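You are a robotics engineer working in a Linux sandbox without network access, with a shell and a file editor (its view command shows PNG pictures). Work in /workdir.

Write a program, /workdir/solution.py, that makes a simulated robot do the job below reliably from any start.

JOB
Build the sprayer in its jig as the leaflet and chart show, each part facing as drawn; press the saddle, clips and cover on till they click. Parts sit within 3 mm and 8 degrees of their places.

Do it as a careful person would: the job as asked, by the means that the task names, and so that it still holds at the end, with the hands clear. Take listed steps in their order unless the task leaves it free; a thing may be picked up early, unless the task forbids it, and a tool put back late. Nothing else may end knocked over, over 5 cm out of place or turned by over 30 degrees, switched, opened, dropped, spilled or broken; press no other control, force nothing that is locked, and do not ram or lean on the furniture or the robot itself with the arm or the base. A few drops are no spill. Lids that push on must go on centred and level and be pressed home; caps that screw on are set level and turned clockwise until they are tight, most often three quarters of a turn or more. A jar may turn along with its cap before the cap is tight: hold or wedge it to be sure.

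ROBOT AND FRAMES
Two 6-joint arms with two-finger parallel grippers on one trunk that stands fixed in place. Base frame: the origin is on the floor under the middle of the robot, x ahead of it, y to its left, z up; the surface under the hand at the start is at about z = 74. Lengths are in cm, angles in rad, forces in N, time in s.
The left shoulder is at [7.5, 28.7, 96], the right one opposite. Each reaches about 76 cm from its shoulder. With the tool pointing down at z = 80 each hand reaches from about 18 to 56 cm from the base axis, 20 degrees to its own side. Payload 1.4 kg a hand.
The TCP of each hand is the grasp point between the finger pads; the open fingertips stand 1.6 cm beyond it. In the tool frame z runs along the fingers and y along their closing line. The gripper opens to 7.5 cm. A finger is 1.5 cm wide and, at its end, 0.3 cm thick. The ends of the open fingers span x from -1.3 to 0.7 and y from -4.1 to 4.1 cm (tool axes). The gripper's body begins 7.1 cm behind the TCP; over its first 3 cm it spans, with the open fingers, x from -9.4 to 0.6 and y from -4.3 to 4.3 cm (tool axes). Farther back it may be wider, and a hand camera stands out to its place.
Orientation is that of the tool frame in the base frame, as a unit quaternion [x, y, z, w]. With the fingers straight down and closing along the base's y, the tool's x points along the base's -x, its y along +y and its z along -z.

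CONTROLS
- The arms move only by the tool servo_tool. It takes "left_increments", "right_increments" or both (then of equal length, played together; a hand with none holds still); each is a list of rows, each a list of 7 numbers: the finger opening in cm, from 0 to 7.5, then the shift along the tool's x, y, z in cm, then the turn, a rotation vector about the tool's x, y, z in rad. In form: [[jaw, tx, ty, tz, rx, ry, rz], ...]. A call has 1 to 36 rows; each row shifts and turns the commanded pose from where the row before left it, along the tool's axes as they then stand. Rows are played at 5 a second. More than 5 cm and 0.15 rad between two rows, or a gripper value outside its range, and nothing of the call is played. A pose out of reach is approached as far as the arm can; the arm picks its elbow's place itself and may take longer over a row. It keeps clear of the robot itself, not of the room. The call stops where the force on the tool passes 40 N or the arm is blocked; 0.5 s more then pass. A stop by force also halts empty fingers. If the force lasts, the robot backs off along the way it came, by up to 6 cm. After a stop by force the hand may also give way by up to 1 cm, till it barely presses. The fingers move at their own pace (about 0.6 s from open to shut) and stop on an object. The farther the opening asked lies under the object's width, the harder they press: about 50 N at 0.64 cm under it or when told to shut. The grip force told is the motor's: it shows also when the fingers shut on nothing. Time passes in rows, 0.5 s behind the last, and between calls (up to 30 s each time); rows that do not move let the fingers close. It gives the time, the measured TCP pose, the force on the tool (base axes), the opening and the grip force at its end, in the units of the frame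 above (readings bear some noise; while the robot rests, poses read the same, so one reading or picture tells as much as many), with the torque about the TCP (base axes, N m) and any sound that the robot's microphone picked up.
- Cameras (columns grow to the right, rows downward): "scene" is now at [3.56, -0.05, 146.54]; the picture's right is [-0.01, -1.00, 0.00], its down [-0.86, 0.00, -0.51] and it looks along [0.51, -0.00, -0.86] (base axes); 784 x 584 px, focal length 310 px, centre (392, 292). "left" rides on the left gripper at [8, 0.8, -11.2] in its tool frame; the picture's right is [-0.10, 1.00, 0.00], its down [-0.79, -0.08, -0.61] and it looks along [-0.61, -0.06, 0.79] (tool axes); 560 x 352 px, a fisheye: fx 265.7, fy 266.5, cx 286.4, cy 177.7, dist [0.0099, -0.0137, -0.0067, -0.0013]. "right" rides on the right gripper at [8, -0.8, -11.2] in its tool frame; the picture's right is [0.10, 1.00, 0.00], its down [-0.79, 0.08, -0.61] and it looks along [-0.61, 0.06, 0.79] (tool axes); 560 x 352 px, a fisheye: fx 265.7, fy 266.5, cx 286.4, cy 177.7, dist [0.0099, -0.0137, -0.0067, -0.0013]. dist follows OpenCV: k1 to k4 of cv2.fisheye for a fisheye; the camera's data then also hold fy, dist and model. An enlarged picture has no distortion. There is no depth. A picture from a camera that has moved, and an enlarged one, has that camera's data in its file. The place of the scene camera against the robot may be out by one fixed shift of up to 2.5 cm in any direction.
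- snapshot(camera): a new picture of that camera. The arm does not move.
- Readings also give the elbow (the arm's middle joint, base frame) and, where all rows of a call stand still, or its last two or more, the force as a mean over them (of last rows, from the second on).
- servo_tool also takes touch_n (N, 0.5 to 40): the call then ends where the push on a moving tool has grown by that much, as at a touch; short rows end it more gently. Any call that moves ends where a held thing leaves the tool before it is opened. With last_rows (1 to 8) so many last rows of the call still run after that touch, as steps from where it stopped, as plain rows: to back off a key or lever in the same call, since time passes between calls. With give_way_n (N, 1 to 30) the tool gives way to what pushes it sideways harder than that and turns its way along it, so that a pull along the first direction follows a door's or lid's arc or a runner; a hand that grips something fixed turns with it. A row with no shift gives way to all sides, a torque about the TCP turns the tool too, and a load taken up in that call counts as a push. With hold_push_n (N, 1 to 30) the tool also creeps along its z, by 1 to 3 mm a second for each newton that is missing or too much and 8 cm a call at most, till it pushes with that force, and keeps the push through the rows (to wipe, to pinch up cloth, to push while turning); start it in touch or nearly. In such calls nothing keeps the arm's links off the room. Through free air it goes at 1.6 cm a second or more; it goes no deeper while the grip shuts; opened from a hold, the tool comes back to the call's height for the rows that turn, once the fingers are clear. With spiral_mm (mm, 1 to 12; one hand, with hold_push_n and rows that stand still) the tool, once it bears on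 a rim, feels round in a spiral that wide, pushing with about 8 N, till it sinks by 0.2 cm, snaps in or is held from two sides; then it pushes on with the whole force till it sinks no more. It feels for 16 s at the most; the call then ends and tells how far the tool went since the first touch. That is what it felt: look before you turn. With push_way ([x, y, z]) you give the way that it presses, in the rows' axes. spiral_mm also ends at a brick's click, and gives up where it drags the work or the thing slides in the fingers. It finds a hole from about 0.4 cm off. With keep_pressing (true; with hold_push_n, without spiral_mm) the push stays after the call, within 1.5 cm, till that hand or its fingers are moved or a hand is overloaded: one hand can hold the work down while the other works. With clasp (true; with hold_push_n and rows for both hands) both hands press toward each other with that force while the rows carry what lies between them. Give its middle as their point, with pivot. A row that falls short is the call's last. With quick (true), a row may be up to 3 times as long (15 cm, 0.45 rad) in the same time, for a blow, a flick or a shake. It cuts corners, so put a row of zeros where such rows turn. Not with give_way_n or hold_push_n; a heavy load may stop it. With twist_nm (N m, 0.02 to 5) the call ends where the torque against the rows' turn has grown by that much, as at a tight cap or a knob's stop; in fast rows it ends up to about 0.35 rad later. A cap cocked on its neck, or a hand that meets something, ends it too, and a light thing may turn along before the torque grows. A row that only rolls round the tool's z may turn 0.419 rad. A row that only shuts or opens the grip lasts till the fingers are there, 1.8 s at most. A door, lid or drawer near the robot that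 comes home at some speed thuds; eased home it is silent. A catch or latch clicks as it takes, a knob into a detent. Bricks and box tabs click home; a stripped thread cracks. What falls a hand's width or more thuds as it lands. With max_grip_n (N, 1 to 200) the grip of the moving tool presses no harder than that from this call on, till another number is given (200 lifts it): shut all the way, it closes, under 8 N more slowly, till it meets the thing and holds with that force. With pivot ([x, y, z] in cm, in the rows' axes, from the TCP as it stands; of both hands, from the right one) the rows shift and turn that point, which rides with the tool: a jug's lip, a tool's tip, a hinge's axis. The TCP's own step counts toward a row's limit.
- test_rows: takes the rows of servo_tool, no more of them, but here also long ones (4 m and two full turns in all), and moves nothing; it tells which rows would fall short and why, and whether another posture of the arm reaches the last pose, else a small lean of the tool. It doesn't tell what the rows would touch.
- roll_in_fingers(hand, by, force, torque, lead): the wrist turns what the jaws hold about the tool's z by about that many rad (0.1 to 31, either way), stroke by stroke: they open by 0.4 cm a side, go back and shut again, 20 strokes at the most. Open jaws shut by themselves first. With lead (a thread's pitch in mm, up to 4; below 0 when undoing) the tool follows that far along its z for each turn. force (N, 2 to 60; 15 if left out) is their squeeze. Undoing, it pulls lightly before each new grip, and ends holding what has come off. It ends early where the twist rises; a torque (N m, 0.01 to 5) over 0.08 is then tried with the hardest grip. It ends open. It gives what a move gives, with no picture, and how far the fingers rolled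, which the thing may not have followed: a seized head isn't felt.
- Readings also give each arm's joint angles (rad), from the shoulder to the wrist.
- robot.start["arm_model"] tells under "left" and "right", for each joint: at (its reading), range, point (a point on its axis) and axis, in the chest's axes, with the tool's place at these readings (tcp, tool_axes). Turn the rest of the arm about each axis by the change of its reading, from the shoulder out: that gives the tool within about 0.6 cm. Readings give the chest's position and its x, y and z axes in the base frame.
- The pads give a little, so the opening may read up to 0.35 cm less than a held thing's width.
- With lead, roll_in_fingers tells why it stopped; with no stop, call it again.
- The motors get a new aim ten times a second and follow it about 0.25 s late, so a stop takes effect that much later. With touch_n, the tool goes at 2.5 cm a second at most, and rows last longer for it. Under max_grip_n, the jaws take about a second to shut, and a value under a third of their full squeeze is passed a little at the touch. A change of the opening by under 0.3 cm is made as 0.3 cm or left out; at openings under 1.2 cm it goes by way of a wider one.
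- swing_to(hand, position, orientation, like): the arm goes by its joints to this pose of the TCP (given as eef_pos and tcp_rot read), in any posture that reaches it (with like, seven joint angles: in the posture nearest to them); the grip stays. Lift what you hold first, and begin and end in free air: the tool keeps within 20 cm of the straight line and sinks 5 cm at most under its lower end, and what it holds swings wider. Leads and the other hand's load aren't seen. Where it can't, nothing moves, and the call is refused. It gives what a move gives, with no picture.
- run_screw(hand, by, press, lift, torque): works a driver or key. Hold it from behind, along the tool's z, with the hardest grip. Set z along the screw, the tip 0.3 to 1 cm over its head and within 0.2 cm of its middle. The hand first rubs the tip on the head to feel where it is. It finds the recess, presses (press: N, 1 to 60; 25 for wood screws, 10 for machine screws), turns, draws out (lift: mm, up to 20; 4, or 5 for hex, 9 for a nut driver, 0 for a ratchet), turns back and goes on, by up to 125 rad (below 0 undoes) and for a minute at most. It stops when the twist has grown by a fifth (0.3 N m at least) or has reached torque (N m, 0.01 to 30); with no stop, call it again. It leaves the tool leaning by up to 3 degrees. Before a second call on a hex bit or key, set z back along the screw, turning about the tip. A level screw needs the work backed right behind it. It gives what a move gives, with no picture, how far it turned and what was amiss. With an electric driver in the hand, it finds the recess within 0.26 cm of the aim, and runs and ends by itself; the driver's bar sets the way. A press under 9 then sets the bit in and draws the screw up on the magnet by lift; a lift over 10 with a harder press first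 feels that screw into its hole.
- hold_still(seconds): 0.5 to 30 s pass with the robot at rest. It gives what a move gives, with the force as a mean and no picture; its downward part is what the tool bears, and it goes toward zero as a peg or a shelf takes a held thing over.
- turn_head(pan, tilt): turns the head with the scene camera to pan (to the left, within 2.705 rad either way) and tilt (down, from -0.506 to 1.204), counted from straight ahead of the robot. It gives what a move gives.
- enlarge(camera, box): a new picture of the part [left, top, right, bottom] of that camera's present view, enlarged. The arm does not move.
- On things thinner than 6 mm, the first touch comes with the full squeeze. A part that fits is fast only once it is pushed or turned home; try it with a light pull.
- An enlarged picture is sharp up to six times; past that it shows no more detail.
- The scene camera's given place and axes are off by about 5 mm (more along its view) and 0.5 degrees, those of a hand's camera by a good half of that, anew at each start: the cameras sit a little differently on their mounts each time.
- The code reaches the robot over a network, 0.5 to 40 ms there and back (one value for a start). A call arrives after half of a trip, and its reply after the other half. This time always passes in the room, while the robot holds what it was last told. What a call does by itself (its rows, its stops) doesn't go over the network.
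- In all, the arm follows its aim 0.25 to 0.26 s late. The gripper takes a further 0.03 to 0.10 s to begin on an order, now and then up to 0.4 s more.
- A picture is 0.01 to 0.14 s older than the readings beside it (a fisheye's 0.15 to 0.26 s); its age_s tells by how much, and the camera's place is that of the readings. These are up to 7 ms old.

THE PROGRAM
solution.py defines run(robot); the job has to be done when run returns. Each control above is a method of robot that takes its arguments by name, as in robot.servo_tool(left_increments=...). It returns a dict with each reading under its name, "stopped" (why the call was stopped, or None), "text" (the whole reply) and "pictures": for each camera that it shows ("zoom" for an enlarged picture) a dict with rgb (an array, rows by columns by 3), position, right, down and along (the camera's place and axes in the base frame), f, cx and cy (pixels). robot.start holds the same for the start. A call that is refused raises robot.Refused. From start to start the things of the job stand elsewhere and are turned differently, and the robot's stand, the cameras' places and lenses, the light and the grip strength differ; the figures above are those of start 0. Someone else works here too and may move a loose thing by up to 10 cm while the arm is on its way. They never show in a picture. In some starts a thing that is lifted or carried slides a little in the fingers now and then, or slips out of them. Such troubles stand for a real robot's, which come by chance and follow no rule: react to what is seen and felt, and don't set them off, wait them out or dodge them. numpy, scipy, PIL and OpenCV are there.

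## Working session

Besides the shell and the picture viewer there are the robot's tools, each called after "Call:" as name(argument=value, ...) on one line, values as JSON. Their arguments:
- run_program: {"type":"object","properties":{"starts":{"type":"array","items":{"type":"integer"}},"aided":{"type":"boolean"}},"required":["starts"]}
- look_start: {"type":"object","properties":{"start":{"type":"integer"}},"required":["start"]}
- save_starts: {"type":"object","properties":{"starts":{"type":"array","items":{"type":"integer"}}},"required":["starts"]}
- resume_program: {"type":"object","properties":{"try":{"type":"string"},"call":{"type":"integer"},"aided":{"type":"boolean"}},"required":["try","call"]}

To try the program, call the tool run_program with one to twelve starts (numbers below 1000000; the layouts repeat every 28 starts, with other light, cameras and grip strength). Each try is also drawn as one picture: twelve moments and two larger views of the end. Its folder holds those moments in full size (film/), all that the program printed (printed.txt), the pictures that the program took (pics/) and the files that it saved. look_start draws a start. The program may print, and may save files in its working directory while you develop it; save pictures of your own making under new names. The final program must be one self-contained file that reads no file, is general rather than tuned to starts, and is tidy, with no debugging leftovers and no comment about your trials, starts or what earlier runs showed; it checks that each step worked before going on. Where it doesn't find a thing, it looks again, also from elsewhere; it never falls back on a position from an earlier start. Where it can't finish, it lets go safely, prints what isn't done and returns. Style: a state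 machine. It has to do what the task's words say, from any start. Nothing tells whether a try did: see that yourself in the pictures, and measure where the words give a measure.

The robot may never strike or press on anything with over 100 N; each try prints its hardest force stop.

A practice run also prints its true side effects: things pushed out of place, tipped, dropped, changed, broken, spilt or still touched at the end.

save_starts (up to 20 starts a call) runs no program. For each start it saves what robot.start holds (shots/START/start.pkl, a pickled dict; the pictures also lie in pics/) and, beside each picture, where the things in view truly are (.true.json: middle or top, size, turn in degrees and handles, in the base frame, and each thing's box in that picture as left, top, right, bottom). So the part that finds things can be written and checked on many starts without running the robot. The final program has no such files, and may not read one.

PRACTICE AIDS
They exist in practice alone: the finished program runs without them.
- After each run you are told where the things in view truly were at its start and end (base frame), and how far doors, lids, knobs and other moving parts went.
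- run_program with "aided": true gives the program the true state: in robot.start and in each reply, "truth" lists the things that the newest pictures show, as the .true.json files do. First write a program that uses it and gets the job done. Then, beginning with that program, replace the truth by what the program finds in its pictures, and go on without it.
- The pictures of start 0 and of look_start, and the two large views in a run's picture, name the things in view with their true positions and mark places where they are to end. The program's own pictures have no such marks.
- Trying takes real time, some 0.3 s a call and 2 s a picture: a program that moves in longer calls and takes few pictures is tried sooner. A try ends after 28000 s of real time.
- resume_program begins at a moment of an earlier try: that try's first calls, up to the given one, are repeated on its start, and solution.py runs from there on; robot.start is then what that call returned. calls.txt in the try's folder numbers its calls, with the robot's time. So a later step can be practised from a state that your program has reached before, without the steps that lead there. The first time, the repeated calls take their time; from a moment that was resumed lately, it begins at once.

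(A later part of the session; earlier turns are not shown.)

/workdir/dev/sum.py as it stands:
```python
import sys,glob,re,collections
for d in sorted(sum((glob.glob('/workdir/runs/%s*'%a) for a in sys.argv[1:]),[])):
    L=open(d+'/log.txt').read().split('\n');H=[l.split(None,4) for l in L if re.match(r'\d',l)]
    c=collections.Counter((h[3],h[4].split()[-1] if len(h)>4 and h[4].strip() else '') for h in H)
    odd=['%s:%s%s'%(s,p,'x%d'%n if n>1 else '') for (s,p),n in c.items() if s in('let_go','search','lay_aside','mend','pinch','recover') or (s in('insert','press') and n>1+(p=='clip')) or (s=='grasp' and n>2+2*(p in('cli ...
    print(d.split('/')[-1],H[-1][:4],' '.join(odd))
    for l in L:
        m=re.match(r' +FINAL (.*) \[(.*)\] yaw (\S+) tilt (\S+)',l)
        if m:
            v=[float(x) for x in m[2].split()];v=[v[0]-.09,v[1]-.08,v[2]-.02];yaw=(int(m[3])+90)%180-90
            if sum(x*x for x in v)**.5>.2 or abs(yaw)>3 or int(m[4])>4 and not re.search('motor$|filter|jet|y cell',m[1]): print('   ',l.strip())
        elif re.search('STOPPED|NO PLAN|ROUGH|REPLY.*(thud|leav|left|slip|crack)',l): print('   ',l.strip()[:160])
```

Call:
run_program(starts=[112,113,114,115,116,117,118,119,120,121,122,123])

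```text
start 112: the program ran to its end; ended at 1296 s after 865 calls; force stops 0; side effects: none; picture: runs/042_start112/film.png
truly, at the start (base frame, cm): lower shell middle [58.9, 27.9, 75.8], turned -93.0 degrees; pump motor middle [39.7, 12.3, 75.3], turned 53.0 degrees; water pump middle [33.3, 13.5, 75.7], turned -171.0 degrees; inline filter middle [36.4, 18.2, 75.7], turned -15.0 degrees; inlet valve middle [34.3, 42.0, 75.6], turned -11.0 degrees; lamp board middle [35.7, 30.0, 76.4], turned -90.0 degrees; brass jet middle [35.4, 5.6, 74.8], turned -95.0 degrees; battery cell middle [34.0, 0.0, 74.9], turned -122.0 degrees; control board middle [38.4, -33.2, 76.1], turned -84.0 degrees; charging board middle [41.6, -39.1, 76.1], turned -84.0 degrees; trigger switch middle [57.8, -20.0, 75.1], turned -51.0 degrees; motor saddle middle [42.4, 43.7, 74.6], turned -127.0 degrees; cell clip middle [35.8, -19.1, 74.6], turned 64.0 degrees; cell clip middle [33.2, -10.8, 74.6], turned 110.0 degrees; vented cover middle [56.7, -34.3, 75.3], turned -92.0 degrees; kitting board middle [38.3, 27.5, 75.0], turned -90.0 degrees
truly, at the end (base frame, cm): lower shell middle [50.9, -2.9, 77.3], turned -90.0 degrees; pump motor middle [56.9, 3.4, 78.0], turned -90.0 degrees; water pump middle [56.9, -1.1, 78.1], turned -90.0 degrees; inline filter middle [56.8, -5.2, 78.0], turned -90.0 degrees; inlet valve middle [56.2, -8.9, 78.2], turned -90.0 degrees; lamp board middle [56.9, -10.9, 78.0], turned -90.0 degrees; brass jet middle [56.9, -12.7, 77.9], turned -89.0 degrees; battery cell middle [47.7, 4.6, 78.2], turned -90.0 degrees; control board middle [47.9, -2.0, 78.0], turned -90.0 degrees; charging board middle [42.7, 1.7, 78.0],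 turned -90.0 degrees; trigger switch middle [53.1, 1.1, 78.3], turned -90.0 degrees; motor saddle middle [56.9, 3.8, 78.6], turned 90.0 degrees; cell clip middle [46.1, 4.6, 78.5], turned 90.0 degrees; cell clip middle [49.1, 4.6, 78.5], turned 90.0 degrees; vented cover middle [50.9, -2.9, 79.3], turned -90.0 degrees; kitting board middle [38.7, -37.8, 75.0], turned -84.0 degrees
The sprayer is built.
calls 865 sim 1296.2 real 2707

start 113: the program ran to its end; ended at 1452 s after 970 calls; force stops 0; side effects: none; picture: runs/042_start113/film.png
truly, at the start (base frame, cm): lower shell middle [54.8, 32.3, 75.8], turned -89.0 degrees; pump motor middle [46.1, 49.1, 75.3], turned 149.0 degrees; water pump middle [56.4, 14.1, 76.3], turned -67.0 degrees; inline filter middle [48.6, -1.6, 75.9], turned 55.0 degrees; inlet valve middle [47.4, 17.9, 75.0], turned 177.0 degrees; lamp board middle [35.7, 35.0, 76.4], turned -90.0 degrees; brass jet middle [49.0, 7.3, 75.8], turned 59.0 degrees; battery cell middle [33.1, 3.2, 74.9], turned 6.0 degrees; control board middle [39.4, -25.8, 76.1], turned -88.0 degrees; charging board middle [42.2, -31.8, 76.1], turned -88.0 degrees; trigger switch middle [36.0, -41.4, 75.9], turned -151.0 degrees; motor saddle middle [32.6, 15.0, 74.6], turned 164.0 degrees; cell clip middle [31.8, -9.6, 74.6], turned -127.0 degrees; cell clip middle [30.0, -31.3, 74.6], turned -50.0 degrees; vented cover middle [60.3, -21.5, 75.3], turned 6.0 degrees; kitting board middle [39.6, -30.4, 75.0], turned -88.0 degrees
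truly, at the end (base frame, cm): lower shell middle [50.9, 1.9, 77.3], turned -90.0 degrees; pump motor middle [57.0, 8.3, 78.0], turned -91.0 degrees; water pump middle [57.0, 3.7, 78.1], turned -90.0 degrees; inline filter middle [57.0, -0.4, 78.0], turned -91.0 degrees; inlet valve middle [56.1, -4.1, 78.2], turned -90.0 degrees; lamp board middle [56.9, -6.1, 78.0], turned -91.0 degrees; brass jet middle [56.9, -7.8, 77.9], turned -90.0 degrees; battery cell middle [47.7, 9.4, 78.2], turned -90.0 degrees; control board middle [48.0, 2.9, 78.0], turned -90.0 degrees; charging board middle [42.8, 6.7, 78.0], turned -90.0 degrees; trigger switch middle [53.1, 5.9, 78.3], turned -91.0 degrees; motor saddle middle [57.0, 8.6, 78.6], turned 90.0 degrees; cell clip middle [46.2, 9.5, 78.5], turned 90.0 degrees; cell clip middle [49.2, 9.5, 78.5], turned 90.0 degrees; vented cover middle [50.9, 2.0, 79.3], turned -91.0 degrees; kitting board middle [38.3, 32.5, 75.0], turned -90.0 degrees
The sprayer is built.
calls 970 sim 1452.5 real 2778

start 114: the program ran to its end; ended at 1483 s after 963 calls; force stops 0; side effects: none; picture: runs/042_start114/film.png
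truly, at the start (base frame, cm): lower shell middle [61.5, 35.3, 75.8], turned -95.0 degrees; pump motor middle [45.7, 53.0, 75.3], turned -138.0 degrees; water pump middle [61.2, 13.8, 76.3], turned -102.0 degrees; inline filter middle [56.6, -3.3, 75.9], turned -108.0 degrees; inlet valve middle [45.7, 32.8, 75.8], turned 32.0 degrees; lamp board middle [40.1, 34.1, 76.4], turned -87.0 degrees; brass jet middle [40.2, 1.7, 74.8], turned -85.0 degrees; battery cell middle [46.2, -2.6, 75.9], turned -76.0 degrees; control board middle [43.3, -23.8, 76.1], turned -90.0 degrees; charging board middle [45.9, -30.0, 76.1], turned -90.0 degrees; trigger switch middle [46.5, -16.6, 75.9], turned 116.0 degrees; motor saddle middle [37.4, -7.8, 74.6], turned 38.0 degrees; cell clip middle [36.0, -35.3, 74.6], turned -5.0 degrees; cell clip middle [53.9, -15.3, 74.6], turned -41.0 degrees; vented cover middle [61.5, -33.5, 75.3], turned -82.0 degrees; kitting board middle [43.3, -28.5, 75.0], turned -90.0 degrees
truly, at the end (base frame, cm): lower shell middle [55.8, 2.0, 77.3], turned -90.0 degrees; pump motor middle [61.8, 8.3, 78.0], turned -90.0 degrees; water pump middle [61.8, 3.8, 78.1], turned -90.0 degrees; inlet valve middle [61.0, -4.1, 78.2], turned -90.0 degrees; lamp board middle [61.8, -6.0, 78.0], turned -90.0 degrees; brass jet middle [61.7, -7.8, 77.9], turned -88.0 degrees; battery cell middle [52.6, 9.5, 78.2], turned -90.0 degrees; control board middle [52.8, 2.9, 78.0], turned -90.0 degrees; charging board middle [47.6, 6.7, 78.0], turned -90.0 degrees; trigger switch middle [58.0, 6.0, 78.3], turned 89.0 degrees; motor saddle middle [61.8, 8.6, 78.6], turned -90.0 degrees; cell clip middle [51.1, 9.5, 78.5], turned 89.0 degrees; cell clip middle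 [54.1, 9.5, 78.5], turned 90.0 degrees; vented cover middle [55.8, 1.9, 79.3], turned -90.0 degrees; kitting board middle [42.9, 31.8, 75.0], turned -87.0 degrees; kitting board middle [43.3, -28.5, 75.0], turned -90.0 degrees
The sprayer is built.
calls 963 sim 1482.7 real 2782

start 115: the program ran to its end; ended at 1713 s after 1141 calls; force stops 0; side effects: none; picture: runs/042_start115/film.png
truly, at the start (base frame, cm): lower shell middle [56.0, 19.8, 75.8], turned -97.0 degrees; pump motor middle [49.7, 42.2, 75.3], turned 25.0 degrees; water pump middle [28.3, -9.4, 75.3], turned -134.0 degrees; inline filter middle [63.5, -5.6, 74.9], turned -103.0 degrees; inlet valve middle [37.8, 33.1, 75.5], turned -8.0 degrees; lamp board middle [28.9, 30.3, 76.4], turned -86.0 degrees; brass jet middle [27.6, 33.4, 75.6], turned -21.0 degrees; battery cell middle [45.0, -7.4, 75.9], turned -145.0 degrees; control board middle [33.9, -30.8, 76.1], turned -90.0 degrees; charging board middle [36.5, -36.9, 76.1], turned -90.0 degrees; trigger switch middle [29.9, -54.0, 75.1], turned 134.0 degrees; motor saddle middle [30.2, 8.6, 74.6], turned 171.0 degrees; cell clip middle [26.2, -35.3, 74.6], turned -113.0 degrees; cell clip middle [55.8, -21.6, 74.6], turned 49.0 degrees; vented cover middle [54.1, -36.1, 75.3], turned -89.0 degrees; kitting board middle [31.6, 28.0, 75.0], turned -86.0 degrees
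truly, at the end (base frame, cm): lower shell middle [45.9, -3.1, 77.3], turned -91.0 degrees; pump motor middle [52.0, 3.2, 78.0], turned -91.0 degrees; water pump middle [51.9, -1.4, 78.1], turned -91.0 degrees; inline filter middle [51.8, -5.5, 78.0], turned -90.0 degrees; inlet valve middle [51.0, -9.1, 78.2], turned -91.0 degrees; lamp board middle [51.8, -11.1, 78.0], turned -91.0 degrees; brass jet middle [51.8, -12.9, 77.9], turned -88.0 degrees; battery cell middle [42.7, 4.5, 78.2], turned -91.0 degrees; control board middle [42.9, -2.1, 78.0], turned -91.0 degrees; charging board middle [37.7, 1.8, 78.0], turned -91.0 degrees; trigger switch middle [48.1, 0.9, 78.3], turned -91.0 degrees; motor saddle middle [52.0, 3.5, 78.6], turned 89.0 degrees; cell clip middle [44.2, 4.4, 78.5], turned 92.0 degrees; cell clip middle [41.2, 4.5, 78.5], turned -91.0 degrees; vented cover middle [45.9, -3.0, 79.4], turned -92.0 degrees; kitting board middle [33.9, -35.4, 75.0], turned -90.0 degrees
The sprayer is built.
calls 1141 sim 1713.4 real 3227

start 116: the program ran to its end; ended at 1848 s after 1181 calls; force stops 0; side effects: none; picture: runs/042_start116/film.png
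truly, at the start (base frame, cm): lower shell middle [63.4, 36.1, 75.8], turned -98.0 degrees; pump motor middle [44.8, 49.5, 76.1], turned -85.0 degrees; water pump middle [35.0, 43.2, 75.3], turned -90.0 degrees; inline filter middle [52.5, -1.4, 75.9], turned -26.0 degrees; inlet valve middle [48.4, 56.1, 75.0], turned -163.0 degrees; lamp board middle [40.7, 40.0, 76.4], turned -90.0 degrees; brass jet middle [42.7, 57.1, 74.8], turned 17.0 degrees; battery cell middle [53.9, 10.9, 75.9], turned -89.0 degrees; control board middle [41.7, -19.8, 76.1], turned -83.0 degrees; charging board middle [45.0, -25.5, 76.1], turned -83.0 degrees; trigger switch middle [34.9, -26.5, 74.3], turned -110.0 degrees; motor saddle middle [49.1, 36.2, 75.0], turned -52.0 degrees; cell clip middle [39.2, -43.0, 74.6], turned 71.0 degrees; cell clip middle [44.3, -3.3, 75.2], turned -44.0 degrees; vented cover middle [63.2, -25.5, 75.3], turned -83.0 degrees; kitting board middle [42.2, -24.4, 75.0], turned -83.0 degrees
truly, at the end (base frame, cm): lower shell middle [55.8, 6.9, 77.3], turned -91.0 degrees; pump motor middle [62.0, 13.1, 78.0], turned -92.0 degrees; water pump middle [61.9, 8.6, 78.1], turned -91.0 degrees; inline filter middle [61.7, 4.4, 78.0], turned -91.0 degrees; inlet valve middle [60.9, 0.8, 78.2], turned -91.0 degrees; lamp board middle [61.6, -1.2, 78.0], turned -91.0 degrees; brass jet middle [61.5, -2.8, 77.9], turned -112.0 degrees; battery cell middle [52.7, 14.4, 78.2], turned -91.0 degrees; control board middle [52.9, 7.9, 78.0], turned -91.0 degrees; charging board middle [47.7, 11.8, 78.0], turned -91.0 degrees; trigger switch middle [58.1, 10.8, 78.3], turned 88.0 degrees; motor saddle middle [62.0, 13.5, 78.6], turned -90.0 degrees; cell clip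 middle [54.2, 14.4, 78.5], turned 88.0 degrees; cell clip middle [51.2, 14.5, 78.5], turned 89.0 degrees; vented cover middle [55.8, 6.9, 79.3], turned -91.0 degrees; kitting board middle [43.3, 37.5, 75.0], turned -90.0 degrees
Not surely in place: brass jet
calls 1181 sim 1848.0 real 3554

start 117: the program ran to its end; ended at 1540 s after 1045 calls; force stops 0; side effects: none; picture: runs/042_start117/film.png
truly, at the start (base frame, cm): lower shell middle [59.4, 24.3, 75.8], turned -90.0 degrees; pump motor middle [45.9, 20.1, 75.3], turned -156.0 degrees; water pump middle [40.9, 12.5, 76.3], turned -163.0 degrees; inline filter middle [36.5, -5.4, 74.9], turned 103.0 degrees; inlet valve middle [34.5, 49.4, 75.0], turned 77.0 degrees; lamp board middle [35.7, 35.0, 76.4], turned -90.0 degrees; brass jet middle [33.7, -11.3, 74.8], turned -50.0 degrees; battery cell middle [60.6, -1.2, 75.9], turned 107.0 degrees; control board middle [38.3, -23.8, 76.1], turned -90.0 degrees; charging board middle [40.9, -30.0, 76.1], turned -90.0 degrees; trigger switch middle [30.5, -19.6, 75.1], turned -92.0 degrees; motor saddle middle [29.8, 29.4, 74.6], turned 137.0 degrees; cell clip middle [40.3, -51.4, 74.6], turned -135.0 degrees; cell clip middle [38.2, -13.6, 74.6], turned -180.0 degrees; vented cover middle [59.8, -23.8, 75.3], turned -87.0 degrees; kitting board middle [38.3, 32.5, 75.0], turned -90.0 degrees
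truly, at the end (base frame, cm): lower shell middle [50.8, 2.0, 77.3], turned -91.0 degrees; pump motor middle [57.0, 8.2, 78.0], turned -91.0 degrees; water pump middle [56.8, 3.6, 78.1], turned -92.0 degrees; inline filter middle [56.8, -0.5, 78.0], turned 89.0 degrees; inlet valve middle [55.9, -4.1, 78.2], turned -91.0 degrees; lamp board middle [56.6, -6.1, 78.0], turned -91.0 degrees; brass jet middle [56.6, -7.9, 77.9], turned -91.0 degrees; battery cell middle [47.7, 9.5, 78.2], turned -91.0 degrees; control board middle [47.8, 3.0, 78.0], turned -91.0 degrees; charging board middle [42.7, 6.8, 78.0], turned -91.0 degrees; trigger switch middle [53.1, 5.9, 78.3], turned -91.0 degrees; motor saddle middle [57.0, 8.5, 78.6], turned 89.0 degrees; cell clip middle [46.2, 9.6, 78.5], turned 88.0 degrees; cell clip middle [49.2, 9.5, 78.5], turned -91.0 degrees; vented cover middle [50.8, 2.0, 79.3], turned -91.0 degrees; kitting board middle [38.3, 32.5, 75.0], turned -90.0 degrees
The sprayer is built.
calls 1045 sim 1540.2 real 3038

start 118: the program ran to its end; ended at 1492 s after 978 calls; force stops 0; side effects: none; picture: runs/042_start118/film.png
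truly, at the start (base frame, cm): lower shell middle [53.2, 29.9, 75.8], turned -90.0 degrees; pump motor middle [31.7, 17.8, 76.1], turned 140.0 degrees; water pump middle [32.6, 7.9, 75.8], turned 124.0 degrees; inline filter middle [46.7, -2.4, 75.9], turned 52.0 degrees; inlet valve middle [39.8, 47.6, 75.0], turned 0.0 degrees; lamp board middle [31.8, 30.9, 76.4], turned -91.0 degrees; brass jet middle [62.3, 10.7, 74.8], turned -2.0 degrees; battery cell middle [30.9, -10.3, 74.9], turned -68.0 degrees; control board middle [33.3, -28.8, 76.1], turned -90.0 degrees; charging board middle [35.9, -35.0, 76.1], turned -90.0 degrees; trigger switch middle [54.6, -49.8, 75.1], turned 50.0 degrees; motor saddle middle [25.4, 4.9, 74.6], turned -172.0 degrees; cell clip middle [26.5, -34.4, 75.1], turned 30.0 degrees; cell clip middle [29.7, -16.3, 74.6], turned 7.0 degrees; vented cover middle [50.0, -33.7, 75.3], turned -88.0 degrees; kitting board middle [33.3, -33.5, 75.0], turned -90.0 degrees
truly, at the end (base frame, cm): lower shell middle [45.9, -3.0, 77.3], turned -90.0 degrees; pump motor middle [51.9, 3.3, 78.0], turned -91.0 degrees; water pump middle [51.9, -1.3, 78.1], turned -90.0 degrees; inline filter middle [51.9, -5.4, 78.0], turned 90.0 degrees; inlet valve middle [51.1, -9.1, 78.2], turned -90.0 degrees; lamp board middle [51.8, -11.0, 78.0], turned -90.0 degrees; brass jet middle [51.9, -12.8, 77.9], turned -90.0 degrees; battery cell middle [42.7, 4.5, 78.2], turned -90.0 degrees; control board middle [42.9, -2.1, 78.0], turned -90.0 degrees; charging board middle [37.7, 1.7, 78.0], turned -90.0 degrees; trigger switch middle [48.1, 0.9, 78.3], turned 89.0 degrees; motor saddle middle [52.0, 3.6, 78.6], turned 89.0 degrees; cell clip middle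 [41.2, 4.5, 78.5], turned 90.0 degrees; cell clip middle [44.2, 4.5, 78.5], turned 89.0 degrees; vented cover middle [45.9, -3.1, 79.4], turned -90.0 degrees; kitting board middle [33.2, -33.5, 75.0], turned -90.0 degrees
The sprayer is built.
calls 978 sim 1491.8 real 2830

start 119: the program ran to its end; ended at 1341 s after 864 calls; force stops 0; side effects: none; picture: runs/042_start119/film.png
truly, at the start (base frame, cm): lower shell middle [56.7, 40.7, 75.8], turned -92.0 degrees; pump motor middle [43.0, 24.5, 75.9], turned 90.0 degrees; water pump middle [33.4, 18.2, 75.3], turned -173.0 degrees; inline filter middle [33.6, 11.4, 74.9], turned -63.0 degrees; inlet valve middle [36.1, 55.4, 75.0], turned -9.0 degrees; lamp board middle [35.9, 40.2, 76.4], turned -89.0 degrees; brass jet middle [48.0, 12.7, 75.8], turned 15.0 degrees; battery cell middle [65.8, -7.2, 74.9], turned 38.0 degrees; control board middle [36.0, -16.2, 76.1], turned -86.0 degrees; charging board middle [39.1, -22.1, 76.1], turned -86.0 degrees; trigger switch middle [33.3, -2.4, 75.1], turned 100.0 degrees; motor saddle middle [40.9, -4.5, 75.6], turned -144.0 degrees; cell clip middle [51.0, -11.3, 74.6], turned -131.0 degrees; cell clip middle [36.1, -40.7, 74.6], turned -44.0 degrees; vented cover middle [55.0, -26.5, 75.3], turned -84.0 degrees; kitting board middle [36.3, -20.8, 75.0], turned -86.0 degrees
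truly, at the end (base frame, cm): lower shell middle [50.8, 6.9, 77.3], turned -91.0 degrees; pump motor middle [56.8, 13.2, 78.0], turned -91.0 degrees; water pump middle [56.7, 8.6, 78.1], turned -91.0 degrees; inline filter middle [56.6, 4.5, 78.0], turned -91.0 degrees; inlet valve middle [55.9, 0.8, 78.2], turned -91.0 degrees; lamp board middle [56.6, -1.1, 78.0], turned -91.0 degrees; brass jet middle [56.6, -2.9, 78.0], turned -87.0 degrees; control board middle [47.7, 7.9, 78.0], turned -91.0 degrees; charging board middle [42.6, 11.8, 78.0], turned -91.0 degrees; trigger switch middle [52.9, 10.9, 78.3], turned -91.0 degrees; motor saddle middle [56.8, 13.5, 78.6], turned 89.0 degrees; cell clip middle [46.1, 14.5, 78.5], turned 89.0 degrees; cell clip middle [49.1, 14.5, 78.5], turned 88.0 degrees; vented cover middle [50.8, 6.9, 79.3], turned -91.0 degrees; kitting board middle [38.5, 37.7, 75.0], turned -89.0 degrees
The sprayer is built.
calls 864 sim 1341.1 real 2524

start 120: the program ran to its end; ended at 1438 s after 919 calls; force stops 0; side effects: none; picture: runs/042_start120/film.png
truly, at the start (base frame, cm): lower shell middle [55.7, 37.9, 75.8], turned -87.0 degrees; pump motor middle [33.4, 17.8, 75.3], turned -105.0 degrees; water pump middle [58.2, 21.5, 75.9], turned -109.0 degrees; inline filter middle [53.9, 12.9, 75.9], turned -108.0 degrees; inlet valve middle [36.4, 55.2, 75.0], turned -167.0 degrees; lamp board middle [36.1, 41.4, 76.4], turned -91.0 degrees; brass jet middle [29.6, 40.6, 74.8], turned -131.0 degrees; battery cell middle [33.4, -33.8, 75.7], turned 101.0 degrees; control board middle [37.7, -20.8, 76.1], turned -89.0 degrees; charging board middle [40.5, -26.9, 76.1], turned -89.0 degrees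; trigger switch middle [53.3, -8.9, 75.1], turned -144.0 degrees; motor saddle middle [42.2, 2.1, 75.6], turned -178.0 degrees; cell clip middle [57.7, 0.6, 75.6], turned 175.0 degrees; cell clip middle [35.3, -38.6, 75.2], turned -141.0 degrees; vented cover middle [54.5, -28.3, 75.3], turned -89.0 degrees; kitting board middle [37.8, -25.4, 75.0], turned -89.0 degrees
truly, at the end (base frame, cm): lower shell middle [50.8, 6.9, 77.3], turned -91.0 degrees; pump motor middle [56.8, 13.2, 78.0], turned -91.0 degrees; water pump middle [56.7, 8.6, 78.1], turned -91.0 degrees; inline filter middle [56.7, 4.5, 78.0], turned -91.0 degrees; inlet valve middle [55.9, 0.8, 78.2], turned -90.0 degrees; lamp board middle [56.7, -1.1, 78.0], turned -91.0 degrees; brass jet middle [56.6, -2.9, 78.0], turned -92.0 degrees; battery cell middle [47.6, 14.5, 78.2], turned -91.0 degrees; control board middle [47.7, 7.9, 78.0], turned -91.0 degrees; charging board middle [42.6, 11.7, 78.0], turned -90.0 degrees; trigger switch middle [52.9, 10.9, 78.3], turned -91.0 degrees; motor saddle middle [56.8, 13.6, 78.6], turned 90.0 degrees; cell clip middle [46.1, 14.5, 78.5], turned 89.0 degrees; vented cover middle [50.8, 6.9, 79.3], turned -91.0 degrees; kitting board middle [38.7, 38.8, 75.0], turned -91.0 degrees; kitting board middle [37.7, -25.5, 75.0], turned -89.0 degrees
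The sprayer is built.
calls 919 sim 1437.5 real 2706

start 121: the program ran to its end; ended at 1392 s after 911 calls; force stops 0; side effects: none; picture: runs/042_start121/film.png
truly, at the start (base frame, cm): lower shell middle [62.1, 39.6, 75.8], turned -99.0 degrees; pump motor middle [44.8, 29.2, 76.1], turned -56.0 degrees; water pump middle [35.8, 42.5, 75.3], turned -7.0 degrees; inline filter middle [36.8, 51.2, 74.9], turned -84.0 degrees; inlet valve middle [33.8, 30.3, 75.0], turned -148.0 degrees; lamp board middle [41.3, 44.4, 76.4], turned -91.0 degrees; brass jet middle [45.3, 22.2, 74.8], turned -158.0 degrees; battery cell middle [46.3, -41.8, 74.9], turned 98.0 degrees; control board middle [43.0, -19.0, 76.1], turned -91.0 degrees; charging board middle [45.5, -25.2, 76.1], turned -91.0 degrees; trigger switch middle [37.3, -7.2, 75.1], turned -179.0 degrees; motor saddle middle [71.6, 16.5, 74.6], turned 83.0 degrees; cell clip middle [56.2, 8.3, 75.6], turned 147.0 degrees; cell clip middle [37.1, -3.6, 74.6], turned -169.0 degrees; vented cover middle [60.9, -23.3, 75.3], turned -97.0 degrees; kitting board middle [42.9, -23.7, 75.0], turned -91.0 degrees
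truly, at the end (base frame, cm): lower shell middle [56.0, 7.0, 77.3], turned -90.0 degrees; pump motor middle [62.0, 13.3, 78.0], turned -90.0 degrees; water pump middle [62.0, 8.7, 78.1], turned -90.0 degrees; inline filter middle [62.0, 4.6, 78.0], turned -90.0 degrees; inlet valve middle [61.2, 0.9, 78.2], turned -90.0 degrees; lamp board middle [61.9, -1.0, 78.0], turned -90.0 degrees; brass jet middle [61.9, -2.8, 78.0], turned -96.0 degrees; battery cell middle [52.7, 14.4, 78.2], turned -90.0 degrees; control board middle [53.0, 8.0, 78.0], turned -90.0 degrees; charging board middle [47.7, 11.7, 78.0], turned -90.0 degrees; trigger switch middle [58.1, 11.0, 78.3], turned -90.0 degrees; motor saddle middle [62.0, 13.6, 78.6], turned -90.0 degrees; cell clip middle [51.2, 14.5, 78.5], turned 90.0 degrees; vented cover middle [56.0, 7.0, 79.3], turned -90.0 degrees; kitting board middle [43.9, 41.9, 75.0], turned -91.0 degrees; parts bin middle [0.0, -93.0, 91.0], turned -180.0 degrees
The sprayer is built.
calls 911 sim 1392.1 real 2666

start 122: the program ran to its end; ended at 1595 s after 1095 calls; force stops 0; side effects: none; picture: runs/042_start122/film.png
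truly, at the start (base frame, cm): lower shell middle [59.5, 35.4, 75.8], turned -99.0 degrees; pump motor middle [34.3, 12.6, 75.3], turned 162.0 degrees; water pump middle [61.8, 12.9, 76.3], turned -81.0 degrees; inline filter middle [47.3, 51.3, 74.9], turned -13.0 degrees; inlet valve middle [38.3, 54.9, 75.0], turned 13.0 degrees; lamp board middle [34.9, 33.5, 76.4], turned -88.0 degrees; brass jet middle [46.5, -1.3, 75.8], turned 129.0 degrees; battery cell middle [61.5, 1.8, 75.9], turned -134.0 degrees; control board middle [39.5, -26.7, 76.1], turned -92.0 degrees; charging board middle [41.9, -32.9, 76.1], turned -92.0 degrees; trigger switch middle [34.1, -33.0, 75.9], turned 160.0 degrees; motor saddle middle [66.8, 9.9, 74.6], turned -148.0 degrees; cell clip middle [52.3, -24.2, 74.6], turned 50.0 degrees; cell clip middle [36.7, -13.5, 74.6], turned 171.0 degrees; vented cover middle [58.5, -40.2, 75.3], turned 95.0 degrees; kitting board middle [39.3, -31.3, 75.0], turned -92.0 degrees
truly, at the end (base frame, cm): lower shell middle [51.0, 1.9, 77.3], turned -90.0 degrees; pump motor middle [56.9, 8.3, 78.0], turned -90.0 degrees; water pump middle [56.9, 3.7, 78.1], turned -90.0 degrees; inline filter middle [56.9, -0.4, 78.0], turned -91.0 degrees; inlet valve middle [56.2, -4.1, 78.2], turned -90.0 degrees; lamp board middle [56.9, -6.0, 78.0], turned -90.0 degrees; battery cell middle [47.7, 9.5, 78.2], turned -90.0 degrees; control board middle [47.9, 2.9, 78.0], turned -90.0 degrees; charging board middle [42.7, 6.6, 78.0], turned -91.0 degrees; trigger switch middle [53.1, 5.9, 78.3], turned 90.0 degrees; motor saddle middle [57.0, 8.6, 78.6], turned -90.0 degrees; cell clip middle [46.2, 9.5, 78.5], turned 88.0 degrees; cell clip middle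 [49.2, 9.4, 78.5], turned 90.0 degrees; vented cover middle [51.0, 2.0, 79.3], turned -91.0 degrees; kitting board middle [37.6, 31.1, 75.0], turned -88.0 degrees; kitting board middle [39.3, -31.3, 75.0], turned -92.0 degrees
The sprayer is built.
calls 1095 sim 1595.0 real 3156

start 123: the program ran to its end; ended at 1530 s after 1021 calls; force stops 0; side effects: none; picture: runs/042_start123/film.png
truly, at the start (base frame, cm): lower shell middle [70.7, 31.7, 75.8], turned -84.0 degrees; pump motor middle [43.1, 12.9, 75.3], turned -114.0 degrees; water pump middle [53.4, 34.4, 76.1], turned 125.0 degrees; inline filter middle [52.4, 15.7, 75.6], turned -88.0 degrees; inlet valve middle [50.2, 49.0, 75.0], turned -107.0 degrees; lamp board middle [45.7, 35.0, 76.4], turned -90.0 degrees; brass jet middle [56.5, -1.1, 75.8], turned -39.0 degrees; battery cell middle [44.4, 4.5, 74.9], turned 110.0 degrees; control board middle [51.5, -28.7, 76.1], turned -93.0 degrees; charging board middle [53.8, -34.9, 76.1], turned -93.0 degrees; trigger switch middle [40.5, -10.7, 75.1], turned 115.0 degrees; motor saddle middle [40.6, 22.3, 74.6], turned 10.0 degrees; cell clip middle [45.3, -12.3, 74.6], turned 105.0 degrees; cell clip middle [68.2, -16.2, 74.6], turned 149.0 degrees; vented cover middle [70.0, -41.1, 75.3], turned -92.0 degrees; kitting board middle [48.3, 32.5, 75.0], turned -90.0 degrees
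truly, at the end (base frame, cm): lower shell middle [60.9, 1.9, 77.3], turned -91.0 degrees; pump motor middle [66.9, 8.2, 78.0], turned -91.0 degrees; water pump middle [66.8, 3.6, 78.1], turned -92.0 degrees; inline filter middle [66.8, -0.5, 78.0], turned -91.0 degrees; inlet valve middle [65.9, -4.1, 78.2], turned -91.0 degrees; lamp board middle [66.7, -6.1, 78.0], turned -91.0 degrees; battery cell middle [57.7, 9.5, 78.2], turned -91.0 degrees; control board middle [57.8, 2.9, 78.0], turned -91.0 degrees; charging board middle [52.7, 6.8, 78.0], turned -91.0 degrees; trigger switch middle [63.0, 5.9, 78.3], turned 88.0 degrees; motor saddle middle [66.9, 8.5, 78.6], turned -91.0 degrees; cell clip middle [59.2, 9.5, 78.5], turned 91.0 degrees; vented cover middle [60.9, 1.9, 79.3], turned -91.0 degrees; kitting board middle [48.3, 32.5, 75.0], turned -90.0 degrees; kitting board middle [51.3, -33.3, 75.0], turned -93.0 degrees
The sprayer is built.
calls 1021 sim 1530.4 real 2888
```

```bash
cd /workdir; python3 dev/sum.py 042 2>&1 | cut -c1-260 | head -60; grep -n "brass jet" runs/042_start116/log.txt | head -60 | cut -c1-160
```

```text
042_start112 ['864', 't=1290', 'real=2701', 'finish'] insert:boardx4 insert:saddlex2 lay_aside:saddle mend:cover
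042_start113 ['969', 't=1447', 'real=2772', 'finish'] insert:boardx4 grasp:clipx5 recover:clip search:clip mend:clip search:saddle mend:cover
    REPLY 979.80 stopped in row 4 (right hand): the held thing left the tool; the commanded pose is now the measured one [] ['stopped in row 4 (right hand): the hel
    STOPPED Stopped('stopped in row 4 (right hand): the held thing left the tool; the commanded pose is now the measured one') gap 0.00 [-0.40 0.90 0.40]
042_start114 ['962', 't=1477', 'real=2778', 'finish'] recover:shell search:shell insert:boardx3 grasp:clipx6 insert:clipx3 let_go:clip search:clip mend:clip search:saddle grasp:saddlex3 mend:cover
    REPLY 242.30 stopped in row 9 (left hand): the held thing left the tool; the commanded pose is now the measured one [] ['stopped in row 9 (left hand): the held 
    STOPPED Stopped('stopped in row 9 (left hand): the held thing left the tool; the commanded pose is now the measured one') gap 0.00 [1.00 0.30 -0.20]
    REPLY 1372.00 stopped in row 8 (left hand): the arm was blocked (hand on something outside); the commanded pose is now the measured one ['heard'] ['heard: snap'
    REPLY 1465.80 stopped in row 8 (left hand): the arm was blocked (hand on something outside); the commanded pose is now the measured one ['heard'] ['heard: snap'
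042_start115 ['1140', 't=1708', 'real=3224', 'finish'] mend:jetx2 pinch:jetx2 grasp:boardx6 insert:boardx6 recover:board mend:boardx2 grasp:clipx6 recover:clip search:clip mend:cover
    REPLY 986.10 stopped in row 2 (right hand): the held thing left the tool; the commanded pose is now the measured one [] ['stopped in row 2 (right hand): the hel
    STOPPED Stopped('stopped in row 2 (right hand): the held thing left the tool; the commanded pose is now the measured one') gap 0.00 [0.30 0.80 0.00]
    REPLY 1308.90 stopped in row 15 (right hand): the held thing left the tool; the commanded pose is now the measured one [] ['stopped in row 15 (right hand): the 
    STOPPED Stopped('stopped in row 15 (right hand): the held thing left the tool; the commanded pose is now the measured one') gap 1.25 [1.30 0.50 0.10]
042_start116 ['1180', 't=1842', 'real=3550', 'finish'] grasp:jetx3 mend:jetx6 pinch:jetx3 recover:jet let_go:jetx2 insert:boardx4 grasp:switchx4 mend:board grasp:clipx7 recover:clip search:clip grasp:saddlex3 mend:cover
    REPLY 580.30 stopped in row 1 (left hand): the held thing left the tool; the commanded pose is now the measured one [] ['stopped in row 1 (left hand): the held 
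    STOPPED Stopped('stopped in row 1 (left hand): the held thing left the tool; the commanded pose is now the measured one') gap 0.00 [-0.50 0.30 -0.20]
    NO PLAN
    REPLY 1285.70 stopped in row 26 (right hand): the held thing left the tool; the commanded pose is now the measured one [] ['stopped in row 26 (right hand): the 
    STOPPED Stopped('stopped in row 26 (right hand): the held thing left the tool; the commanded pose is now the measured one') gap 0.00 [-4.60 -4.90 0.00]
    L w1.4 c5.0 [55.28 10.76 77.14] t18 az-83 r0 sl2.0 -> [37.98 4.15 76.14] t18 az-83 r0 sl14.6 table ROUGH
042_start117 ['1044', 't=1534', 'real=3032', 'finish'] grasp:pumpx3 insert:pumpx2 lay_aside:pump insert:boardx4 mend:saddle mend:cover
    REPLY 1413.90 stopped in row 8 (left hand): the arm was blocked (hand on something outside); the commanded pose is now the measured one ['heard'] ['heard: snap'
042_start118 ['977', 't=1486', 'real=2825', 'finish'] grasp:saddlex5 recover:saddle search:saddle insert:boardx4 grasp:clipx5 mend:cover
    L w2.3 c3.2 [24.41 4.99 75.87] t6 az97 r0 sl16.2 -> [28.02 -0.14 75.87] t6 az97 r0 sl10.0 table ROUGH
    REPLY 227.50 stopped in row 4 (left hand): the held thing left the tool; the commanded pose is now the measured one [] ['stopped in row 4 (left hand): the held 
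    STOPPED Stopped('stopped in row 4 (left hand): the held thing left the tool; the commanded pose is now the measured one') gap 0.00 [0.80 -1.70 -2.70]
    R w2.6 c2.4 [25.44 5.25 75.87] t6 az-98 r0 sl6.8 -> [28.03 0.14 75.87] t6 az-98 r0 sl10.0 table ROUGH
    R w2.0 c3.2 [26.26 -34.36 76.52] t21 az-150 r0 sl22.2 -> [30.94 -8.79 76.48] t21 az-75 r0 sl13.7 table ROUGH
    L w2.4 c2.2 [28.31 0.16 75.83] t0 az-106 r0 sl12.9 -> [28.00 -0.00 75.73] t0 az-106 r0 sl12.9 table ROUGH
042_start119 ['863', 't=1335', 'real=2519', 'finish'] insert:boardx4 mend:cover
042_start120 ['918', 't=1432', 'real=2701', 'finish'] insert:boardx3 insert:saddlex2 lay_aside:saddle mend:cover
042_start121 ['910', 't=1386', 'real=2661', 'finish'] grasp:saddlex3 mend:jetx4 pinch:jetx3 let_go:jet insert:boardx3 mend:cover
    L w2.2 c6.9 [70.45 17.25 75.80] t48 az-8 r0 sl2.8 -> [37.38 4.53 75.80] t48 az37 r0 sl14.3 table ROUGH
042_start122 ['1094', 't=1588', 'real=3148', 'finish'] grasp:saddlex5 insert:boardx4 grasp:clipx5 insert:clipx3 mend:clip recover:saddle search:saddle mend:cover
    L w2.9 c6.7 [65.88 11.78 75.81] t42 az-45 r0 sl2.3 -> [47.53 30.49 75.81] t42 az-45 r0 sl20.5 table ROUGH
    REPLY 1271.90 stopped in row 9 (left hand): the held thing left the tool; the commanded pose is now the measured one [] ['stopped in row 9 (left hand): the held
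    STOPPED Stopped('stopped in row 9 (left hand): the held thing left the tool; the commanded pose is now the measured one') gap 0.88 [5.70 0.50 -1.70]
042_start123 ['1020', 't=1524', 'real=2882', 'finish'] insert:boardx4 grasp:clipx5 grasp:saddlex3 mend:cover
    REPLY 1417.80 stopped in row 8 (left hand): the arm was blocked (hand on something outside); the commanded pose is now the measured one ['heard'] ['heard: snap'
    REPLY 1512.70 stopped in row 9 (left hand): the arm was blocked (hand on something outside); the commanded pose is now the measured one ['heard'] ['heard: snap'
221:286 t=452 real=1041 plan brass jet
223:286 t=452 real=1044 approach brass jet
229:293 t=467 real=1066 grasp brass jet
232:296 t=470 real=1072 carry brass jet
233:297 t=477 real=1079 align brass jet
240:309 t=487 real=1101 insert brass jet
245:312 t=489 real=1106 release brass jet
247:316 t=495 real=1112 check brass jet
252:    CHECK brass jet 0.14 19.36
256:    CHECK brass jet 0.14 19.65
257:325 t=511 real=1145 mend brass jet
258:325 t=511 real=1145 pinch brass jet
261:339 t=534 real=1171 release brass jet
263:343 t=540 real=1179 check brass jet
268:    CHECK brass jet 0.13 21.55
272:    CHECK brass jet 0.14 19.38
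273:352 t=558 real=1207 mend brass jet
274:352 t=558 real=1207 pinch brass jet
278:363 t=580 real=1229 recover brass jet
279:365 t=584 real=1232 choose brass jet
280:365 t=584 real=1232 check brass jet
285:    CHECK brass jet 0.16 23.51
289:    CHECK brass jet 0.15 23.51
290:374 t=599 real=1259 mend brass jet
291:374 t=599 real=1259 pinch brass jet
294:384 t=619 real=1281 release brass jet
296:388 t=625 real=1285 check brass jet
301:    CHECK brass jet 0.15 23.12
305:    CHECK brass jet 0.17 20.93
306:397 t=643 real=1313 mend brass jet
307:397 t=643 real=1313 plan brass jet
309:397 t=643 real=1314 approach brass jet
313:410 t=667 real=1341 grasp brass jet
315:411 t=669 real=1344 let_go brass jet
316:414 t=673 real=1348 relocate brass jet
317:414 t=673 real=1348 choose brass jet
318:414 t=673 real=1348 check brass jet
323:    CHECK brass jet 0.14 25.22
327:    CHECK brass jet 0.13 26.01
328:423 t=688 real=1374 mend brass jet
329:423 t=688 real=1374 plan brass jet
331:423 t=688 real=1375 approach brass jet
335:436 t=711 real=1404 grasp brass jet
337:437 t=713 real=1409 let_go brass jet
338:440 t=718 real=1416 relocate brass jet
339:440 t=718 real=1416 choose brass jet
340:440 t=718 real=1416 check brass jet
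345:    CHECK brass jet 0.14 27.95
349:    CHECK brass jet 0.13 31.24
350:449 t=737 real=1451 mend brass jet
351:449 t=737 real=1451 plan brass jet
353:449 t=737 real=1451 accept brass jet
354:449 t=737 real=1451 choose brass jet
```

```bash
cd /workdir; sed -n 140,380p src/e_models.py | sed -n 1,175p
```

```text
def kitting_board(rails, slots):
    """A board with pairs of rails, as (axis, place, half gap, half length, height), and slots."""
    for axis, place, reach in slots:
        for way in (-1, 1):
            rails = rails + [(axis, np.add(place, way * reach * np.eye(2)[1 - axis]), 0.11, 0.25, 1.1)]
    pieces = [box((-5.5, 5.5), (-12.5, 12.5), (-0.8, 0), 'grey', bevel=0.08)]
    for axis, place, gap, length, height in rails:
        for way in (-1, 1):
            spans = [sorted(place[axis] + way * np.array([gap, gap + 0.25])), about(place[1 - axis], length)]
            pieces.append(box(spans[axis], spans[1 - axis], (0, height), 'grey'))
    return Solid(pieces)


def arch(axis, outer, inner, half_height, paint):
    """A clip or saddle whose legs stand apart along the axis and thicken toward the feet."""
    bar, top = half_height - 0.25, inner + 0.25
    legs = [[(way * top, bar), (way * outer, -half_height), (way * (inner + 0.12), -half_height),
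             (way * inner, 0.2 - half_height), (way * inner, bar)] for way in (-1, 1)]
    return ([prism(rectangle((-top, top), (bar, half_height)), 1 - axis, -0.595, 0.595, paint, 0.05)]
            + [prism(leg, 1 - axis, -0.595, 0.595, paint) for leg in legs])


def banded(radius, axis, levels, paints):
    return [rod(radius, axis, lo, hi, paint, bevel=0.06 * (lo == levels[0] or hi == levels[-1]))
            for lo, hi, paint in zip(levels, levels[1:], paints)]


Pad = namedtuple('Pad', 'axis span patches')


def pad(axis, half_width, *patches):
    """Two opposite faces that the fingers may hold, with their patches in the other two coordinates."""
    return Pad(axis, (-half_width, half_width), patches)


class Kind:
    """What is known of a sort of part: its shape, where to hold it, its symmetry and how it can lie."""

    def __init__(self, pieces, paint, pads, entry, round_axis=None, twin_axis=None, snaps=False,
                 weight_at=(0, 0, 0), press_at=(), solid_pieces=0):
        self.solid = pieces if isinstance(pieces, Solid) else Solid(pieces)
        self.paint, self.pads, self.entry = PAINT[paint], pads, entry
        self.round_axis, self.snaps = round_axis, snaps
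        self.weight_at = np.array(weight_at, float)
        self.press_at = press_at or [(0, 0, self.solid.hi[2])]
        self.reach = np.linalg.norm(self.solid.corners, axis=1).max()
        self.large, self.thin = bool(self.reach > 8), bool(min(self.solid.hi - self.solid.lo) < 0.55)
        self.flat_axis = np.argmin(self.solid.hi - self.solid.lo)
        self.body = Solid(pieces[:solid_pieces]) if solid_pieces else self.solid
        rolls = np.eye(3)[None] if round_axis is None else spin(round_axis, np.arange(24) * np.pi / 12)
        self.twins = pose(rolls if twin_axis is None else np.concatenate([rolls, rolls @ spin(twin_axis, np.pi)]))
        self.front = self.thin * np.sign(self.solid.middle) * np.eye(3)[self.flat_axis]
        self.faces = np.array([self.tipped(down) if self.thin else down for down in (-EZ, EZ, -EX, EX, -EY, EY)])
        downs = []
        for down in self.faces[:1] if self.large else self.faces:
            if not any((self.twins[:, :3, :3] @ down @ other > 0.99).any() for other in downs):
                downs.append(down)
        self.lies = [aligning(down, -EZ) for down in downs]

    def tipped(self, down):
        """The way down for a board that is laid with this side down, and tips over what stands on it."""
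        planes = ConvexHull(self.body.corners).equations
        return planes[np.where(planes[:, :3] @ down > 0.95, planes[:, 3], -np.inf).argmax(), :3]

    def lying(self, rot, at=(0, 0, 0)):
        """The pose with this turn in which the part's lowest corner is as high as the point."""
        return pose(rot, at - EZ * (self.body.corners @ rot[2]).min())

    def on_its_face(self, T):
        """Whether this is a board that lies rather than stands."""
        return abs(T[2, :3] @ self.front) > 0.7

    @functools.cache
    def ways_to_lie(self):
        """All poses on a level surface that look different, in steps of 15 degrees."""
        poses = []
        for lie, yaw in itertools.product(self.lies, np.arange(24) * np.pi / 12):
            T = self.lying(rz(yaw) @ lie)
            looks = (T @ self.twins)[:, :3, :3]
            if all((looks * other[:3, :3]).sum((1, 2)).max() < 2.99 for other in poses):
                poses.append(T)
        return poses

    def nearest_twin(self, T, other):
        """The pose that looks like T and is turned least from the other."""
        twins = T @ self.twins
        T = twins[(twins[:, :3, :3] * other[:3, :3]).sum((1, 2)).argmax()]
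        if self.round_axis is None:
            return T
        axis = self.round_axis
        return pose(aligning(other[:3, axis], T[:3, axis]) @ other[:3, :3], T[:3, 3])

    def apart(self, T, other):
        """Distance and angle between two poses of the part."""
        T = self.nearest_twin(T, other)
        return norm(T[:3, 3] - other[:3, 3]), norm(rotvec(T @ inv(other)))

    def levelled(self, T):
        """The nearest pose in which the part lies on a face, and the angle to it."""
        if self.round_axis is None:
            ups = -self.faces @ T[:3, :3].T
        else:
            axis = T[:3, self.round_axis]
            ups = unit([axis, -axis, EZ - axis * axis[2]])
        up = ups[ups[:, 2].argmax()]
        return pose(aligning(up, EZ) @ T[:3, :3], T[:3, 3]), angle_between(up, EZ)


def square(u, v):
    return (-u, u), (-v, v)


def arch_pads(axis, outer, inner, half_height):
    top = inner + 0.25
    legs = [(sorted((way * inner, way * (top + outer) / 2)), (-half_height, half_height)) for way in (-1, 1)]
    return [pad(axis, outer, ((-0.6, 0.6), (-half_height, half_height - 0.2))),
            pad(1 - axis, 0.6, ((-top, top), (half_height - 0.25, half_height)), *legs)]


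def handle_pads(z):
    return [Pad(1, (0.19, 1.70), [((-6.3, 0.4), z)]), Pad(1, (5.70, 9.31), [((-6.3, 0.4), z)]),
            Pad(0, (-9.25, -7.23), [((2.6, 4.8), z)])]


PUMP = Kind([box((-1.29, 1.29), (-0.78, 1.75), (-1.3, 1.3), 'black', bevel=0.15),
             box((-1.29, 1.29), (-1.75, -0.78), (-1.3, 1.3), 'cream', bevel=0.15),
             rod(0.3, 1, -2.29, -1.75, 'cream', (0, -0.11), bevel=0.04, sides=16),
             box((-0.19, 0.19), (0.465, 1.465), (1.3, 1.305), 'white'),
             prism([(-0.64, 0.465), (0.64, 0.465), (0, -0.4)], 2, 1.3, 1.305, 'white')],
            'black', [pad(1, 1.75, square(1.15, 1.15)), pad(0, 1.3, square(1.6, 1.15)),
                      pad(2, 1.3, square(1.15, 1.6))], entry=1.11)
MOTOR = Kind(banded(1.35, 1, (-2.1, 1.46, 2.1), ('silver', 'red'))
             + [rod(0.35, 1, -2.77, -2.1, 'brass', bevel=0.04, sides=16)],
             'red', [pad(0, 1.35, square(2.0, 0)), pad(1, 2.1, square(1.2, 0.5), square(0.5, 1.2), square(0.9, 0.9))],
             entry=0.91, round_axis=1)
VALVE = Kind([box((-0.9, 0.9), (-1.1, 1.1), (-1.05, 1.05), 'green', bevel=0.13),
              rod(0.35, 0, -2.42, -0.9, 'green', (0, -0.05), bevel=0.05, sides=16)],
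             'green', [pad(1, 1.1, square(0.8, 0.95)), pad(0, 0.9, square(1.0, 0.95)), pad(2, 1.05, square(0.8, 1.0))],
             entry=0.71)
FILTER = Kind(banded(0.9, 1, (-1.6, -1.41, -1.11, 1.11, 1.41, 1.6), ('orange', 'white') * 2 + ('orange',)),
              'orange', [pad(0, 0.9, square(1.5, 0)), pad(1, 1.6, square(0.8, 0.3), square(0.3, 0.8), square(0.6, 0.6))],
              entry=0.45, round_axis=1, twin_axis=2)
JET = Kind([rod(0.8, 1, -0.8, 0.8, 'brass', bevel=0.11), prism(circle(0.79), 1, -0.805, 0.805, 'olive', sharp=False),
            Piece(ring(circle(0.42, sides=16), 1, -0.8), ring(circle(0.2, sides=16), 1, -1.1), 'black')],
           'brass', [pad(0, 0.8, square(0.75, 0)), Pad(1, (-1.1, 0.8), [square(0.2, 0.2)])], entry=0.36, round_axis=1)
LAMP = Kind([box((-1.7, 1.7), (-0.08, 0.08), (-1.6, 1.6), 'navy')]
            + [box(about(0.8 * math.cos(a), 0.18), (-0.28, -0.08), about(1.09 * math.sin(a), 0.18), 'cream', bevel=0.02)
               for a in np.arange(6) * np.pi / 3],
            'navy', [pad(1, 0.08, square(1.7, 1.6)), pad(0, 1.7, square(0, 1.6))], entry=1.5, twin_axis=1, solid_pieces=1)
SWITCH = Kind([box((-0.31, 0.31), (-1.4, 1.4), (-1.02, 1.02), 'black', bevel=0.06),
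               box((-0.21, 0.21), (-0.3, 0.3), (1.02, 1.28), 'red', bevel=0.05)],
              'black', [pad(0, 0.31, square(1.35, 1.0)), pad(1, 1.4, square(0.25, 1.0))], entry=0.71, twin_axis=2)
CELL = Kind(banded(0.9, 0, (-3.25, 2.0, 3.13, 3.25), ('purple', 'red', 'purple'))
            + [prism(circle(0.78, sides=12), 0, -3.255, 3.255, 'any', sharp=False)],
            'purple', [pad(1, 0.9, square(3.1, 0)), pad(0, 3.25, square(0.8, 0.3), square(0.3, 0.8), square(0.6, 0.6))],
            entry=0.3, round_axis=0)
CHARGER = Kind([box((-0.08, 0.08), (-2, 2), (-1.3, 1.3), 'red'),
                box((-0.39, -0.08), (-0.45, 0.45), (0.02, 0.77), 'silver', bevel=0.03),
                box((-0.22, -0.08), (0.81, 1.2), (0.28, 0.74), 'black')],
               'red', [pad(0, 0.08, square(2.0, 1.3)), pad(1, 2.0, square(0, 1.3))], entry=1.25)
CONTROL = Kind([box((-3.5, 3.5), (-0.08, 0.08), (-1.3, 1.3), 'green'),
                box((0.61, 1.81), (0.08, 0.3), (-0.16, 0.86), 'black', bevel=0.02),
                box((-1.36, -0.67), (0.08, 0.34), (-0.12, 0.52), 'silver', bevel=0.03),
                box((-2.38, -1.88), (0.08, 0.355), (-0.15, 0.49), 'cream', bevel=0.02)],
               'green', [pad(1, 0.08, square(3.5, 1.3)), pad(0, 3.5, square(0, 1.3))], entry=1.25)
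CLIP = Kind(arch(1, 1.36, 0.945, 0.84, 'teal'), 'teal', arch_pads(1, 1.36, 0.945, 0.84),
            entry=0.4, twin_axis=2, snaps=True, weight_at=(0, 0, 0.2))
SADDLE = Kind(arch(0, 1.81, 1.4, 1.01, 'yellow'), 'yellow', arch_pads(0, 1.81, 1.4, 1.01),
              entry=0.41, twin_axis=2, snaps=True, weight_at=(0, 0, 0.3))
ARCHES = CLIP, SADDLE
JET_DIP = pose(rx(6.5 * DEG), (0, -0.04, -0.04))
SHELL = Kind(shell_solid(), 'grey', handle_pads((-1.6, 0)), entry=2.1, weight_at=(3.0, 1.7, -1.0))
COVER = Kind(cover_solid(), 'white', handle_pads((0, 1.68)), entry=1.17, snaps=True, weight_at=(3.0, 1.7, 1.3),
```

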